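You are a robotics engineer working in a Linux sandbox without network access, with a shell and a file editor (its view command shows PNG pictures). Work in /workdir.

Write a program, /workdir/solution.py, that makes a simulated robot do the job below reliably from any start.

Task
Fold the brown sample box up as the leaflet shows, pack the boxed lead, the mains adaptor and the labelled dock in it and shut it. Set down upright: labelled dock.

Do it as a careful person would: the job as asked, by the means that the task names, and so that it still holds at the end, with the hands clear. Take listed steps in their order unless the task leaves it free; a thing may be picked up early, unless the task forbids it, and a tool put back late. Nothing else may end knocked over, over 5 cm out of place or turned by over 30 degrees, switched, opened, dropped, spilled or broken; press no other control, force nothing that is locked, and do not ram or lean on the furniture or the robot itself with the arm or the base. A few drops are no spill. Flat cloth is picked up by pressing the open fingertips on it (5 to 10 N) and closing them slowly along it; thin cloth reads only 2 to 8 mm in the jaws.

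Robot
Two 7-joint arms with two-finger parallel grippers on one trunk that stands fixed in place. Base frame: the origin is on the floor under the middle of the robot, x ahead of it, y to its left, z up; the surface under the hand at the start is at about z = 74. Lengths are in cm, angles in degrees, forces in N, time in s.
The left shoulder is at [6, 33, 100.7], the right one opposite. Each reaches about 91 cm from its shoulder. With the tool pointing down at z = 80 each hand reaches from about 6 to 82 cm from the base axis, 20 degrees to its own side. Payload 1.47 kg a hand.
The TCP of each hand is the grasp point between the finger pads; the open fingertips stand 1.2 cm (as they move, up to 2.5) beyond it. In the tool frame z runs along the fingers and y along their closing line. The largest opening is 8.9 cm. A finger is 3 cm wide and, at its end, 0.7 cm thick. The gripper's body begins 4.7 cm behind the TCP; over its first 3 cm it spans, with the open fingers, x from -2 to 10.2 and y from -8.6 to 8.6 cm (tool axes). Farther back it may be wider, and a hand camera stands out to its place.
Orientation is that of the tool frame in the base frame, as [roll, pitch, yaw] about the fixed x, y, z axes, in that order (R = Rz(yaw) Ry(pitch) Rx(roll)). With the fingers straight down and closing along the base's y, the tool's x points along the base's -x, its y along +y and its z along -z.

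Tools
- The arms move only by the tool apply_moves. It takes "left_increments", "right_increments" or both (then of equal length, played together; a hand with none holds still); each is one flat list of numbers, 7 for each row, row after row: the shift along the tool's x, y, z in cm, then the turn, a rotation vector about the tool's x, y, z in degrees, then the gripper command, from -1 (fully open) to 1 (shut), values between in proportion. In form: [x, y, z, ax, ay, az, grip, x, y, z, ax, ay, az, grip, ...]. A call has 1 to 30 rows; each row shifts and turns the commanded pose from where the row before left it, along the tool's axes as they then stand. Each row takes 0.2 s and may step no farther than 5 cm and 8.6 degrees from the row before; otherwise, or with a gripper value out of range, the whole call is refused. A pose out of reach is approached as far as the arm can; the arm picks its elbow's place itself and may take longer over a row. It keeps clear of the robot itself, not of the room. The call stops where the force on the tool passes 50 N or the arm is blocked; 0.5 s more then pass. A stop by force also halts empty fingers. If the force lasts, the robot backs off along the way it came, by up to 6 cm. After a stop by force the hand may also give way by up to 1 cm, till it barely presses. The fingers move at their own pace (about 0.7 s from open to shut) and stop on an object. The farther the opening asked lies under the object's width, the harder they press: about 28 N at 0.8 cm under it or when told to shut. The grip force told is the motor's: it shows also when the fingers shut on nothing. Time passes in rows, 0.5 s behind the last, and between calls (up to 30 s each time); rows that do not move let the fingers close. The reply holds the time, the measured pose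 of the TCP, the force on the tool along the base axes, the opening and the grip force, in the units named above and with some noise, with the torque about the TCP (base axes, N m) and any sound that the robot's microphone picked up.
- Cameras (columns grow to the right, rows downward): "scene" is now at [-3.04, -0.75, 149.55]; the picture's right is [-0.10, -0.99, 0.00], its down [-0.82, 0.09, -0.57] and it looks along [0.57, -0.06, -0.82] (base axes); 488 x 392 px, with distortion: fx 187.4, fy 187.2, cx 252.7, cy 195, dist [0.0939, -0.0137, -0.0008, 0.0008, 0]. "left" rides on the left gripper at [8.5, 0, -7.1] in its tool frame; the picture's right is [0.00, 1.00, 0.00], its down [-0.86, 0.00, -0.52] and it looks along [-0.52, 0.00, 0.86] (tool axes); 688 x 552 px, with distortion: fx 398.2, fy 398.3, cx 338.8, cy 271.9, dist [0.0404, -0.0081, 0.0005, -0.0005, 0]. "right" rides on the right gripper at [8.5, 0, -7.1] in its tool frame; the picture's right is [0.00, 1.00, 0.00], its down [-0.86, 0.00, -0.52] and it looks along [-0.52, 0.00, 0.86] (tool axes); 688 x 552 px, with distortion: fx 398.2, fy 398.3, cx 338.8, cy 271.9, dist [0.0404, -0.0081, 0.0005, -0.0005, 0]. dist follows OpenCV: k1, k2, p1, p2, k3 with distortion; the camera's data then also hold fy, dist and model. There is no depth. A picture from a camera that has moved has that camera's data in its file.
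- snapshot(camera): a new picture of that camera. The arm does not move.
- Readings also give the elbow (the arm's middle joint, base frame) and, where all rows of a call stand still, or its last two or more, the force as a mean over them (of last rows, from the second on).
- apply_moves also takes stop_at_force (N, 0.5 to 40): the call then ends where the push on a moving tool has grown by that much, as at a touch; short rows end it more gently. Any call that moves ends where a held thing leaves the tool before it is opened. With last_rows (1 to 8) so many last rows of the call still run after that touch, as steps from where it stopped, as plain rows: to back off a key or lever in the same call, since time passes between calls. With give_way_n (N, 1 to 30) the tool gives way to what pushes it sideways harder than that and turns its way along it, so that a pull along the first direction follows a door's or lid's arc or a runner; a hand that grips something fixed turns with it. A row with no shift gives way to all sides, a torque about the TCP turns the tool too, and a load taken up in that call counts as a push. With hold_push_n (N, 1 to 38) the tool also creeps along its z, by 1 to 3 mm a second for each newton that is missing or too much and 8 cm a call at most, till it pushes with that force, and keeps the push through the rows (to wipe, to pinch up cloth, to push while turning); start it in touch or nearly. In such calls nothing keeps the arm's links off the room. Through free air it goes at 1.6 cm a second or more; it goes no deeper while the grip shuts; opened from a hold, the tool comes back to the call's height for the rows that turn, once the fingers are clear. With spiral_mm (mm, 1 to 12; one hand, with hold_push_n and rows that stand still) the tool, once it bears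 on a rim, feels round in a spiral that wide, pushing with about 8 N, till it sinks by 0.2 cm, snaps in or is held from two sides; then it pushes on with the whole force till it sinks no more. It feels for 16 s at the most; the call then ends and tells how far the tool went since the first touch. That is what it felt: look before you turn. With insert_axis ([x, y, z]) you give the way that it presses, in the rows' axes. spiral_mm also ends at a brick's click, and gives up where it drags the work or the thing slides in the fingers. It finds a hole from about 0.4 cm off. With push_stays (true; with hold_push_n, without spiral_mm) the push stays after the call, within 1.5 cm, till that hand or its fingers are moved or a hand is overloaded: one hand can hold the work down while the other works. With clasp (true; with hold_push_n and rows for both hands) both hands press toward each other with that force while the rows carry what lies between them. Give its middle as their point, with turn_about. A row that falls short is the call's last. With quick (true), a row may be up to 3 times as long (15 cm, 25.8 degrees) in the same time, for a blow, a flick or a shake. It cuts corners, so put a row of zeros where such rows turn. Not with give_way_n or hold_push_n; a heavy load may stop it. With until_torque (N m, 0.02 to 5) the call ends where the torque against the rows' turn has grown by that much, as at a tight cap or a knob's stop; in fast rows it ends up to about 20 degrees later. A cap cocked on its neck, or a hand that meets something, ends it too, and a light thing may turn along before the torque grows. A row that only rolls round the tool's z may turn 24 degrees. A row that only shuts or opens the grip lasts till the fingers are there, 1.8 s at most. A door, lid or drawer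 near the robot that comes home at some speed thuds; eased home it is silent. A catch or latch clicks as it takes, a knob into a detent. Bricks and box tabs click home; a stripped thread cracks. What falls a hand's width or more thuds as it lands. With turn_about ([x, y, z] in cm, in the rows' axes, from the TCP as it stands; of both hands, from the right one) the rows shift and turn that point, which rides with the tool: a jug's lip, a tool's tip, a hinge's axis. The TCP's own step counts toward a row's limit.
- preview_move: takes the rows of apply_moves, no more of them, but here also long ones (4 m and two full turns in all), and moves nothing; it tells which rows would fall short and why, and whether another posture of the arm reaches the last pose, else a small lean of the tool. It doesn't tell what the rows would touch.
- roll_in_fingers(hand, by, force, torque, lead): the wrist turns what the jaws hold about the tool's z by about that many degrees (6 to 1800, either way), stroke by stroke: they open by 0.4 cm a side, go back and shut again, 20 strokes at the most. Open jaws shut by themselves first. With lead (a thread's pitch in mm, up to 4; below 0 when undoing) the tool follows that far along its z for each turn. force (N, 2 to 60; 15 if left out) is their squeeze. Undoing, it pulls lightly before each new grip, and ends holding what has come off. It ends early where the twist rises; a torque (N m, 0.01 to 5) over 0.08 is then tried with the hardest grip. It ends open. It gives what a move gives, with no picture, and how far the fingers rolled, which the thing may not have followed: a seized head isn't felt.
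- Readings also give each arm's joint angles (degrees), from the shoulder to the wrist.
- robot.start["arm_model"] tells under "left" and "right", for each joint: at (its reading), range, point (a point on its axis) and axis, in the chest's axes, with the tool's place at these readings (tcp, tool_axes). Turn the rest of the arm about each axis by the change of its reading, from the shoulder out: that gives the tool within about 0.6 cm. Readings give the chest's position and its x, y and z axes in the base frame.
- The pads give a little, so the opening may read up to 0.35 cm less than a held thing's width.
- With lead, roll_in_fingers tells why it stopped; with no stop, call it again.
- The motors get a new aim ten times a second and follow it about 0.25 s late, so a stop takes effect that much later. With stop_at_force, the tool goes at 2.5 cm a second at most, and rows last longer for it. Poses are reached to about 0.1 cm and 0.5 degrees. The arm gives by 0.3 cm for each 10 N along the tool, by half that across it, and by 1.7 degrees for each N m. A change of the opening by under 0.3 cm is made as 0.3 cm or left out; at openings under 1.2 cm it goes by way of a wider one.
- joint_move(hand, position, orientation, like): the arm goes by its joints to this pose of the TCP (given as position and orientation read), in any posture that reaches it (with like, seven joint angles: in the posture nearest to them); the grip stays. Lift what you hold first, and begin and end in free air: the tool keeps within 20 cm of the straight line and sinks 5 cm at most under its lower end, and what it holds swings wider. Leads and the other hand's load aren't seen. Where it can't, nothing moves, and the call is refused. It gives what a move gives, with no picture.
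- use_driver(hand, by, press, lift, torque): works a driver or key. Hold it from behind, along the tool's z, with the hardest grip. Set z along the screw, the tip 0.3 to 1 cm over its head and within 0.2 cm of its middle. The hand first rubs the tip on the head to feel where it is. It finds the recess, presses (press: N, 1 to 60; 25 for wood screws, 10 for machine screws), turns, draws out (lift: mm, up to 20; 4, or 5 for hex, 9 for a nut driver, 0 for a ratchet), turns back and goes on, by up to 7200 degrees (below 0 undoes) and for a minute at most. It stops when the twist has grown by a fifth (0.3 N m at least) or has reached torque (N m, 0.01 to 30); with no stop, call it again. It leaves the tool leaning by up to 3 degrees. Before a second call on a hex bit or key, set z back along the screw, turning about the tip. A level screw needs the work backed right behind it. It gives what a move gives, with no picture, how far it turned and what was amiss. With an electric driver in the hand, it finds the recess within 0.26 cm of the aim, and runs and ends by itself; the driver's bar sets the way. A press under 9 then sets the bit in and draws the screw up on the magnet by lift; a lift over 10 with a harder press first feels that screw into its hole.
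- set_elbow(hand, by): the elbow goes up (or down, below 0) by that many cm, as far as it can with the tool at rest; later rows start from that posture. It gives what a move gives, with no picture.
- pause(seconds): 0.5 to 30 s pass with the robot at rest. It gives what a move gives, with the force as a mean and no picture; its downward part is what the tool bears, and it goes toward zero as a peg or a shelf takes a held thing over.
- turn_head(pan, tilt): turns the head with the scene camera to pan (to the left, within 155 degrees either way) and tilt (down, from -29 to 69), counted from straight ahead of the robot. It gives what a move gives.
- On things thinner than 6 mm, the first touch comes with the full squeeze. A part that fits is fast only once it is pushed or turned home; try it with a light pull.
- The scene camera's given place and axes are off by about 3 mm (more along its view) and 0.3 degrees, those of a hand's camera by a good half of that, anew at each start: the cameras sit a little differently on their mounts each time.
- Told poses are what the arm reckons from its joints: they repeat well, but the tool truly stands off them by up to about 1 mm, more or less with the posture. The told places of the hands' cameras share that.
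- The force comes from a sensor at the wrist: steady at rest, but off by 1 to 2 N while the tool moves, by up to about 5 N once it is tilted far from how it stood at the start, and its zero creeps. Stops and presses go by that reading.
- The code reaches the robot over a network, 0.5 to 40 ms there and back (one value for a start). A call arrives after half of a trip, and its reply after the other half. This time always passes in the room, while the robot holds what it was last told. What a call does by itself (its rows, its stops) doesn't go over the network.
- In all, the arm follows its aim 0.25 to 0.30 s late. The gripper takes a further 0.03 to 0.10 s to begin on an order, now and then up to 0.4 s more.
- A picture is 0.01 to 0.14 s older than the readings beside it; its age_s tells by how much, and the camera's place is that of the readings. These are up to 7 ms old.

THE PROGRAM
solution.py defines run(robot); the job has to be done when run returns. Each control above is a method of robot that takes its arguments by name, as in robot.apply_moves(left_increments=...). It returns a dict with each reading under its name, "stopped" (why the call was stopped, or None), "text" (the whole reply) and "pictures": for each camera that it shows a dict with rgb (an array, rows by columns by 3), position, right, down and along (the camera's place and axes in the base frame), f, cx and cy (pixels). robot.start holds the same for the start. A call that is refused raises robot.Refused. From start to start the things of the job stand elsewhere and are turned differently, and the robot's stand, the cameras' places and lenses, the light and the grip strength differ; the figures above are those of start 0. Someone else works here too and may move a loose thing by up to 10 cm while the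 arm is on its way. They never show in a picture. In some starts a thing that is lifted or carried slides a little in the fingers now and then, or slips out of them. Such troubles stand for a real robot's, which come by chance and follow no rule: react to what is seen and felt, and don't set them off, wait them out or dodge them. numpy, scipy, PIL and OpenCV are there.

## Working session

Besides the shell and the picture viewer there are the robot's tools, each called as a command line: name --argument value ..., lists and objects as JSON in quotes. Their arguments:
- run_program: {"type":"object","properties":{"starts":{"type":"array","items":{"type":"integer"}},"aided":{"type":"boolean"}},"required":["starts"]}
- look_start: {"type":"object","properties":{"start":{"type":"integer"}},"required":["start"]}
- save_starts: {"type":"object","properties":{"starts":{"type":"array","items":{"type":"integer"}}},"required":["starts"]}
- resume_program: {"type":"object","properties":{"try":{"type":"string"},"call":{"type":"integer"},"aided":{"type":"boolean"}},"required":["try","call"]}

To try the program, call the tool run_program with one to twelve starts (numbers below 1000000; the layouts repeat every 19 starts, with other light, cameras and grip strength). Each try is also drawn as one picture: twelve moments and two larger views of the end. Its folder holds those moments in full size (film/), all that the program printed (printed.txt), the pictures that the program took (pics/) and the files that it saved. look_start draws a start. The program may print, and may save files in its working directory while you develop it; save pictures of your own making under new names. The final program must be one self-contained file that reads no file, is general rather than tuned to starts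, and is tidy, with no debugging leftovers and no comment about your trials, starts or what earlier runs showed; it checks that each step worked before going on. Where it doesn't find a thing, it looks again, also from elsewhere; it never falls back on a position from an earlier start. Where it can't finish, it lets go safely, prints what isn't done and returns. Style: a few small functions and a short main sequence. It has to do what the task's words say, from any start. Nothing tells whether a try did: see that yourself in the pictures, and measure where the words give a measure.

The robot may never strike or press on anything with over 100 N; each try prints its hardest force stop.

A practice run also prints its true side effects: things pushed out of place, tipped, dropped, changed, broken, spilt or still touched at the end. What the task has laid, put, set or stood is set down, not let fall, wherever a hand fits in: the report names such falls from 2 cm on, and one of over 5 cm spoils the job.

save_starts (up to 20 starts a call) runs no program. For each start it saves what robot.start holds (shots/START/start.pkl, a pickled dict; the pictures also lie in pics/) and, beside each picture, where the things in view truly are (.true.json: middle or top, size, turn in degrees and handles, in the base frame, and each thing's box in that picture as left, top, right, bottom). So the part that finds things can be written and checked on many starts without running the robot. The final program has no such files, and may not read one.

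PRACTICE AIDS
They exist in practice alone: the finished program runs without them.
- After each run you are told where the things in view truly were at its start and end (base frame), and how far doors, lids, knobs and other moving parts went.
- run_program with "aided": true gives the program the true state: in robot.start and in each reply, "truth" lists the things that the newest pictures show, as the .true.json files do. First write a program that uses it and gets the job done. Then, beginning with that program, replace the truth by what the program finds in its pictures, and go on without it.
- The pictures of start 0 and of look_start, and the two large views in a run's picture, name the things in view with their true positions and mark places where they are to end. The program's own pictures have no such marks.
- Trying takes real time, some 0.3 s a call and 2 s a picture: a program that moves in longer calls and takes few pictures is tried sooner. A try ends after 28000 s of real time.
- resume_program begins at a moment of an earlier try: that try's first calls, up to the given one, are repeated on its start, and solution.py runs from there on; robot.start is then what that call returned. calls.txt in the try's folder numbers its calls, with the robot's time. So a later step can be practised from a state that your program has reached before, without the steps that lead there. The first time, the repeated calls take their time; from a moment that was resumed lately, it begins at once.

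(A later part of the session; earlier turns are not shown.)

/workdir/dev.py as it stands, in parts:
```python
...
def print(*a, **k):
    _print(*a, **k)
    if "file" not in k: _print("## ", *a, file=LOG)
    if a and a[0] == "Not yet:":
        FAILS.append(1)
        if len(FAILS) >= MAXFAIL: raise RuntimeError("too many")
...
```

```bash
cd /workdir && ls runs/062_start6 runs/062_start6/film runs/092_start199/film runs/060_start6/pics | tr '\n' ' '; for r in 057_start6 058_start9 059_start9 060_start6 062_start6; do echo "=== $r"; awk '/^def uncover/,/^def find_box/' runs/$r/solution.py | head -60; done
```

```text
runs/062_start6: calls.txt cp_000.pkl cp_031.pkl cp_034.pkl cp_038.pkl cp_051.pkl film.png fit_004.pkl fit_012.pkl fit_020.pkl log.txt printed.txt solution.py  runs/092_start199/film: 00_0s.png 01_7s.png 02_8s.png 03_8s.png 04_9s.png 05_17s.png 06_23s.png 07_28s.png 08_28s.png 09_28s.png 10_29s.png 11_29s.png === 057_start6
def uncover(job):
    """If a cloth lies over one end of the blank, hold the cloth still and draw the blank out from under it."""
    spot = cloth_spot(job.view("scene"), job.state)
    if spot is None:
        return
    end = -1 if job.axis(X)[:2] @ (spot - job.point((0, 0, 0))[:2]) > 0 else 1
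    room = min(solid[..., 1].min() for solid in box_solids(job.state)) - job.tray_end - 1
    job.press(job.hand(-end), (np.array([*spot, TABLE + 4.5]), rot(Y, -20) @ down(X), 0.0), 8)
    job.press(job.hand(end), job.finger(10 if end > 0 else -22, 0.8, 25 * end), 12)
    job.drag([job.hand(end)], min(room, 17) * end * job.axis(X), 0, hold_push_n=12)
    job.survey()


def find_box(job):
=== 058_start9
def uncover(job):
    """If a cloth lies over one end of the blank, hold the cloth still and draw the blank out from under it."""
    spot = cloth_spot(job.view("scene"), job.state)
    if spot is None:
        return
    end = -1 if job.axis(X)[:2] @ (spot - job.point((0, 0, 0))[:2]) > 0 else 1
    room = min(solid[..., 1].min() for solid in box_solids(job.state)) - job.tray_end - 1
    job.press(job.hand(-end), (np.array([*spot, TABLE + 4.5]), rot(Y, -20) @ down(X), 0.0), 8)
    job.press(job.hand(end), job.finger(10 if end > 0 else -22, 0.8, 25 * end), 12)
    job.drag([job.hand(end)], min(room, 17) * end * job.axis(X), 0, hold_push_n=12)
    job.survey()


def find_box(job):
=== 059_start9
def uncover(job):
    """If a cloth lies over one end of the blank, hold the cloth still and draw the blank out from under it."""
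    spot = cloth_spot(job.view("scene"), job.state)
    if spot is None:
        return
    end = -1 if job.axis(X)[:2] @ (spot - job.point((0, 0, 0))[:2]) > 0 else 1
    room = min(solid[..., 1].min() for solid in box_solids(job.state)) - job.tray_end - 1
    job.press(job.hand(-end), (np.array([*spot, TABLE + 4.5]), rot(Y, -20) @ down(X), 0.0), 8)
    job.press(job.hand(end), job.finger(10 if end > 0 else -22, 0.8, 25 * end), 12)
    job.drag([job.hand(end)], min(room, 17) * end * job.axis(X), 0, hold_push_n=12)
    job.survey()


def find_box(job):
=== 060_start6
def uncover(job):
    """If a cloth lies over one end of the blank, hold the cloth still and draw the blank out from under it."""
    spot = cloth_spot(job.view("scene"), job.state)
    if spot is None:
        return
    end = -1 if job.axis(X)[:2] @ (spot - job.point((0, 0, 0))[:2]) > 0 else 1
    room = min(solid[..., 1].min() for solid in box_solids(job.state)) - job.tray_end - 1
    job.press(job.hand(-end), (np.array([*spot, TABLE + 4.5]), rot(Y, -20) @ down(X), 0.0), 8)
    job.press(job.hand(end), job.finger(10 if end > 0 else -22, 0.8, 25 * end), 12)
    job.drag([job.hand(end)], min(room, 17) * end * job.axis(X), 0, hold_push_n=12)
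    job.survey()


def find_box(job):
=== 062_start6
def uncover(job):
    """If a cloth lies over one end of the blank, hold the cloth still and draw the blank out from under it."""
    spot = cloth_spot(job.view("scene"), job.state)
    if spot is None:
        return
    end = -1 if job.axis(X)[:2] @ (spot - job.point((0, 0, 0))[:2]) > 0 else 1
    room = min(solid[..., 1].min() for solid in box_solids(job.state)) - job.tray_end - 1
    job.press(job.hand(-end), (np.array([*spot, TABLE + 4.5]), rot(Y, -20) @ down(X), 0.0), 8)
    job.press(job.hand(end), job.finger(10 if end > 0 else -22, 0.8, 25 * end), 12)
    job.drag([job.hand(end)], min(room, 17) * end * job.axis(X), 0, hold_push_n=12)
    job.survey()


def find_box(job):ls: cannot access 'runs/062_start6/film': No such file or directory
ls: cannot access 'runs/060_start6/pics': No such file or directory
```

```bash
cd /workdir && grep -H "passed its limit" runs/0[6-9]*/log.txt | cut -c1-230; echo; grep -H "passed its limit" runs/0[6-9]*/printed.txt | cut -c1-150; echo; grep -h "press<" runs/090_start150/log.txt | cut -c1-170 | head -70
```

```text
runs/060_start6/log.txt:32 74s apply  prise<shirt_test l[58.5 58.1 79.9] F[0.  0.  0.2] w0.0/23 {li=1 fl=5 t-shirt[70.3 57.6 77.8  0.   0. ]} STOP stopped in row 4 (right hand): the force on the tool passed its limit at 50 N (the 
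runs/060_start6/log.txt:##  TROUBLE stopped in row 4 (right hand): the force on the tool passed its limit at 50 N (the readings are from after the stop); the commanded pose is now the measured one
runs/060_start6/log.txt:<run_path>.Trouble: stopped in row 4 (right hand): the force on the tool passed its limit at 50 N (the readings are from after the stop); the commanded pose is now the measured one
runs/061_start6/log.txt:46 176s apply  drag<shirt_test r[50.9 27.2 76.5] F[-1.5 -0.2  2.4] w0.0/23 {fl=34 box[ 41.1  14.   74.2 -29.    0. ]} STOP stopped in row 13 (right hand): the force on the tool passed its limit at 51 N (the
runs/061_start6/log.txt:##  TROUBLE stopped in row 13 (right hand): the force on the tool passed its limit at 51 N (the readings are from after the stop); the commanded pose is now the measured one
runs/061_start6/log.txt:<run_path>.Trouble: stopped in row 13 (right hand): the force on the tool passed its limit at 51 N (the readings are from after the stop); the commanded pose is now the measured one
runs/062_start25/log.txt:18 47s apply  travel<above<look l[ 59.6  47.5 100.3] F[-0.1  0.8  1.3] w0.0/18 q[-18  16   4  91  -1  73  45] e[ 18.4  36.7 127.5] {fl=-1} STOP stopped in row 7 (right hand): the force on the tool passed i
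runs/062_start25/log.txt:##  TROUBLE stopped in row 7 (right hand): the force on the tool passed its limit at 50 N (the readings are from after the stop); the commanded pose is now the measured one
runs/062_start25/log.txt:<run_path>.Trouble: stopped in row 7 (right hand): the force on the tool passed its limit at 50 N (the readings are from after the stop); the commanded pose is now the measured one
runs/062_start6/log.txt:51 110s apply  travel<above<shirt_test l[67.1 57.4 91.5] F[-1.4 -1.6 -6.6] w1.3/0 q[-23  44   2  61   0  77  38] e[ 28.3  42.3 118.1] {li=1 fl=6 t-shirt[70.7 59.5 77.3  0.   0. ]} STOP stopped in row 3 (rig
runs/062_start6/log.txt:##  TROUBLE stopped in row 3 (right hand): the force on the tool passed its limit at 58 N (the readings are from after the stop); the commanded pose is now the measured one
runs/062_start6/log.txt:<run_path>.Trouble: stopped in row 3 (right hand): the force on the tool passed its limit at 58 N (the readings are from after the stop); the commanded pose is now the measured one
runs/086_start171/log.txt:100 198s apply  prise<bend<fold_sides l[70.6 28.  76.7] F[ 1.7 -0.3  1.4] w0.0/20  STOP stopped in row 4 (left hand): the force on the tool passed its limit at 50 N (the readings are from after the stop);
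runs/086_start171/log.txt:##  Not yet: stopped in row 4 (left hand): the force on the tool passed its limit at 50 N (the readings are from after the stop); the commanded pose is now the measured one
runs/089_start143/log.txt:298 702s apply  press<pin<seat_wall_top r[55.5 14.2 82.2] F[-7.8 -5.6 24. ] w0.0/0 {to=94 in=85 box[55.5 20.9 74.2  0.   0. ]} STOP stopped in row 14 (right hand): the force on the tool passed its limit a
runs/089_start143/log.txt:##  Not yet: stopped in row 14 (right hand): the force on the tool passed its limit at 92 N (the readings are from after the stop); the commanded pose is now the measured one

runs/060_start6/printed.txt:TROUBLE stopped in row 4 (right hand): the force on the tool passed its limit at 50 N (the readings are from after the sto
runs/061_start6/printed.txt:TROUBLE stopped in row 13 (right hand): the force on the tool passed its limit at 51 N (the readings are from after the st
runs/062_start25/printed.txt:TROUBLE stopped in row 7 (right hand): the force on the tool passed its limit at 50 N (the readings are from after the st
runs/062_start6/printed.txt:TROUBLE stopped in row 3 (right hand): the force on the tool passed its limit at 58 N (the readings are from after the sto
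runs/063_start104/printed.txt:Not done: finding the blank, folding the sides, folding the ears, folding the front wall, folding the back wall, bending
runs/078_start134/printed.txt:Not yet: stopped in row 3 (left hand): the force on the tool passed its limit at 50 N (the readings are from after the s
runs/078_start134/printed.txt:Not yet: stopped in row 27 (right hand): the force on the tool passed its limit at 52 N (the readings are from after the
runs/078_start134/printed.txt:Not yet: stopped in row 27 (right hand): the force on the tool passed its limit at 51 N (the readings are from after the
runs/078_start134/printed.txt:Not done: shutting the lid (stopped in row 27 (right hand): the force on the tool passed its limit at 51 N (the readings
runs/086_start171/printed.txt:Not yet: stopped in row 4 (left hand): the force on the tool passed its limit at 50 N (the readings are from after the s
runs/089_start143/printed.txt:Not yet: stopped in row 14 (right hand): the force on the tool passed its limit at 92 N (the readings are from after the
runs/092_start204/printed.txt:Not yet: stopped in row 3 (right hand): the force on the tool passed its limit at 50 N (the readings are from after the 

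6 12s apply  travel<press<pin l[47.6 39.2 84.2] F[-0.5  0.3  0. ] w0.0/21 q[-20   7   6 131  16  51 -40] e[ 14.3  35.5 129.2]   
7 16s apply  press<pin<touch l[47.6 39.2 77.2] F[-0.1  0.8 -0.3] w0.0/21   
8 18s apply  press<pin<touch l[47.5 39.2 76.7] F[-4.7 -0.6 10.7] w0.0/21   
9 21s apply  travel<press<pin r[ 33.4 -13.2  84.2] F[ 0.2 -0.1 -0.2] w0.0/20 q[ 30 -19   3 163  25  27  27] e[  1.9 -35.  130.1]   
10 25s apply  press<pin<touch r[ 33.4 -13.2  77.2] F[-0.1 -0.5 -0.1] w0.0/20   
11 27s apply  press<pin<touch r[ 33.4 -13.2  76.7] F[-4.3 -2.5 11.1] w0.0/20   
37 79s apply  travel<press<pin r[47.1 19.2 84.6] F[ 0.2  0.  -0.1] w0.0/20 q[ 47  33   2 101  38  28 110] e[ 19.7 -18.1 122.5]   
38 82s apply  press<pin<hold r[47.1 19.2 77.7] F[ 0.1 -0.1 -0.3] w0.0/20   
39 84s apply  press<pin<hold r[47.2 19.4 77.1] F[-5.6 -6.4 18.5] w0.0/22   
68 145s apply  travel<press<pin r[47.8 19.7 84.6] F[ 0.2 -0.3  0. ] w0.0/20 q[ 47  34   2  98  38  28 111] e[ 20.  -17.7 122. ]   
69 148s apply  press<pin<hold r[47.8 19.7 77.7] F[ 0.4  0.  -0.3] w0.0/20   
70 150s apply  press<pin<hold r[47.9 19.9 77.1] F[-4.9 -6.1 18.3] w0.0/22 {box[ 48.2  24.6  74.1 176.    0. ]}  
98 208s apply  travel<press<pin r[40.9 -2.7 84.6] F[ 0.1 -0.2 -0.3] w0.0/20 q[ 38   3  -2 141  56  28  80] e[ 11.4 -29.  129.7]   
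99 212s apply  press<pin<hold r[40.9 -2.6 77.7] F[-0.1 -0.2 -0.4] w0.0/21   
100 214s apply  press<pin<hold r[40.9 -2.6 77.1] F[-4.5 -2.7 13. ] w0.0/22   
115 252s apply  travel<press<pin r[41.  -2.7 84.6] F[-0.2 -0.1 -0.2] w0.0/21 q[ 37   3  -1 141  56  28  80] e[ 11.5 -29.  129.7]   
116 256s apply  press<pin<hold r[41.  -2.7 77.6] F[ 0.1 -0.1 -0.4] w0.0/21   
117 258s apply  press<pin<hold r[41.  -2.7 77.1] F[-4.9 -3.5 13.1] w0.0/22   
132 301s apply  travel<press<pin r[53.  -3.1 84.6] F[-0.1 -0.4 -0.6] w0.0/20 q[ 28  19  -3 118  48  37  81] e[ 18.9 -26.3 126.7]   
133 304s apply  press<pin<hold r[52.9 -3.2 77.6] F[ 0.2 -0.4 -0.5] w0.0/20   
134 307s apply  press<pin<hold r[53.  -3.2 77.1] F[-4.8 -3.3 12.6] w0.0/22   
149 344s apply  travel<press<pin r[53.2 -3.  84.6] F[ 0.1  0.  -0.6] w0.0/20 q[ 27  20  -2 118  48  37  81] e[ 19.1 -26.4 126.6]   
150 347s apply  press<pin<hold r[53.1 -3.1 77.6] F[-0.2 -0.1 -0.3] w0.0/20   
151 350s apply  press<pin<hold r[53.2 -3.  77.1] F[-4.8 -2.6 12.7] w0.0/22 {box[ 48.3  25.1  74.2 178.    0. ]}  
168 393s apply  travel<press<pin r[48.  21.4 84.6] F[-0.2  0.1 -0.5] w0.0/21 q[ 45  37   4  94  34  30 114] e[ 20.9 -17.3 121.1]   
169 396s apply  press<pin<hold r[48.3 21.3 77.7] F[-0.5  0.2 -0.7] w0.0/20   
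170 398s apply  press<pin<hold r[48.4 21.4 77.1] F[-5.7 -6.2 16.9] w0.0/22   
214 515s apply  travel<press<pin l[49.1 33.5 90.7] F[0.6 0.3 0.4] w0.0/22 q[-92 -52  80 127  50  72  51] e[ 12.1  10.6 119.3]   
215 519s apply  press<pin<seat_wall_top l[49.1 33.5 83.7] F[0.9 0.1 0.5] w0.0/22   
216 522s apply  press<pin<seat_wall_top l[49.2 33.7 82.9] F[-10.3  -2.   32. ] w0.0/22 {to=95 in=84 ba=-2}  
250 603s apply  travel<press<pin l[44.   7.2 83.8] F[-1.4  0.4 -0.5] w0.0/22 q[ -3   7  26 139  66  37 -33] e[ 14.4  31.2 129.2]   
251 607s apply  press<pin<pin l[43.9  7.1 76.6] F[-1.1  0.5  0.1] w0.0/23 {ba=27 box[ 44.1  27.5  77.9 180.   26. ]}  
252 609s apply  press<pin<pin l[43.9  7.1 76.4] F[-7.9  4.5 21.4] w0.0/22 {li=0}  
279 668s apply  travel<press<pin l[44.  11.9 84.1] F[-0.2  0.1  0.3] w0.0/23 q[ -7   2  29 141  41  34 -12] e[ 11.8  31.1 129.8]   
280 671s apply  press<pin<pin l[44. 12. 77.] F[-0.4  0.1  0.2] w0.0/23   
281 673s apply  press<pin<pin l[44.  12.  76.5] F[-6.9  3.5 20.2] w0.0/23   
324 767s apply  travel<press<pin l[43.1  4.5 84. ] F[-0.2  0.4  0.4] w0.0/23 q[ -4   7  36 138  38  28  -1] e[ 13.9  30.4 129.3]   
325 771s apply  press<pin<pin l[43.   4.8 77. ] F[-0.2  0.1  0.3] w0.0/22 {box[  43.1   20.1   77.9 -180.    25. ]}  
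326 773s apply  press<pin<pin l[43.1  4.8 76.5] F[-7.6  4.7 20.5] w0.0/22 {li=0}  
451 1055s apply  travel<press<pin l[43.4 28.9 90.7] F[ 0.8 -0.4  1.1] w0.0/22 q[-28 -16  36 141   6  53  93] e[  4.   28.4 130. ]   
452 1058s apply  press<pin<seat_wall_top l[43.3 28.9 83.7] F[ 1.2 -0.5  0.8] w0.0/22   
453 1062s apply  press<pin<seat_wall_top l[43.4 28.8 82.9] F[-13.4   0.3  32.8] w0.0/22 {to=94 in=86 fl=85}  
```

```bash
cd /workdir && for d in runs/091_* runs/092_*; do echo "$d: $(grep -c 'Not yet' $d/printed.txt) $(grep 'Not yet' $d/printed.txt | cut -c1-140)"; done; python3 - <<'E'
code={'apply_moves':'.','snapshot':'s','joint_move':'J','turn_head':'H','pause':'P'}
a=[l.split() for l in open('runs/092_start200/calls.txt')]
s=''.join(code[x[3]] for x in a)
for i in range(0,len(s),60): print(i+1,a[i][1],s[i:i+60])
E
```

```text
runs/091_start190: 0 
runs/091_start191: 0 
runs/091_start192: 0 
runs/091_start193: 0 
runs/091_start194: 0 
runs/091_start195: 0 
runs/091_start196: 0 
runs/091_start197: 1 Not yet: stopped in row 30 (right hand): the held thing left the tool; the commanded pose is now the measured one
runs/091_start198: 1 Not yet: stopped in row 8 (right hand): the held thing left the tool; the commanded pose is now the measured one
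runs/092_start199: 0 
runs/092_start200: 1 Not yet: it does not stay as it should
runs/092_start201: 0 
runs/092_start202: 0 
runs/092_start203: 0 
runs/092_start204: 1 Not yet: stopped in row 3 (right hand): the force on the tool passed its limit at 50 N (the readings are from after the stop); the commanded
runs/092_start205: 0 
runs/092_start206: 0 
runs/092_start207: 0 
runs/092_start208: 0 
1 3.2 JJHss......s....J.JHs......s....J.JHss.s.s.sJ.s.s.sJ....ss..
61 130.2 .................P...ss.......s....J.JHs....ss..............
121 255.8 ...P...ss.....ss....P...ss.....ss....P...ssJ.......s....J.JH
181 404.5 s....ss....P...ss.....ss....P...ssJ.......s....J.JHs....ss..
241 546.9 ...................ss..............................ssJ.....s
301 681.2 s.........................ss..J......J.ss......P.....JHs.ss.
361 819.1 ........JHs....ss................P...ssJ.....ss.............
421 949.5 .....P...ss..J.ss........JHs....ss................P...ss.J.J
481 1082.3 Hs.ss.......JHs.JsJs....s....s.J.JsJs....s....s.J.JsJs....s.
541 1204.4 ...s.ss.................J..ss.........ssJ
```

```bash
cd /workdir && cmp solution.py runs/092_start208/solution.py && cmp solution.py runs/091_start190/solution.py && echo "identical to the tested file"; grep -nE "truth|open\(|pickle|import os|\.save\(|imwrite|debug|trial|start [0-9]" solution.py; grep -n "print(" solution.py; python3 -m py_compile solution.py && echo compiles
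```

```text
identical to the tested file
633:            print("Not yet:", trouble)
1236:        print("The box is folded, packed and shut.")
1238:        print(f"Not done: {', '.join(left_to_do)} ({trouble}).")
compiles
```

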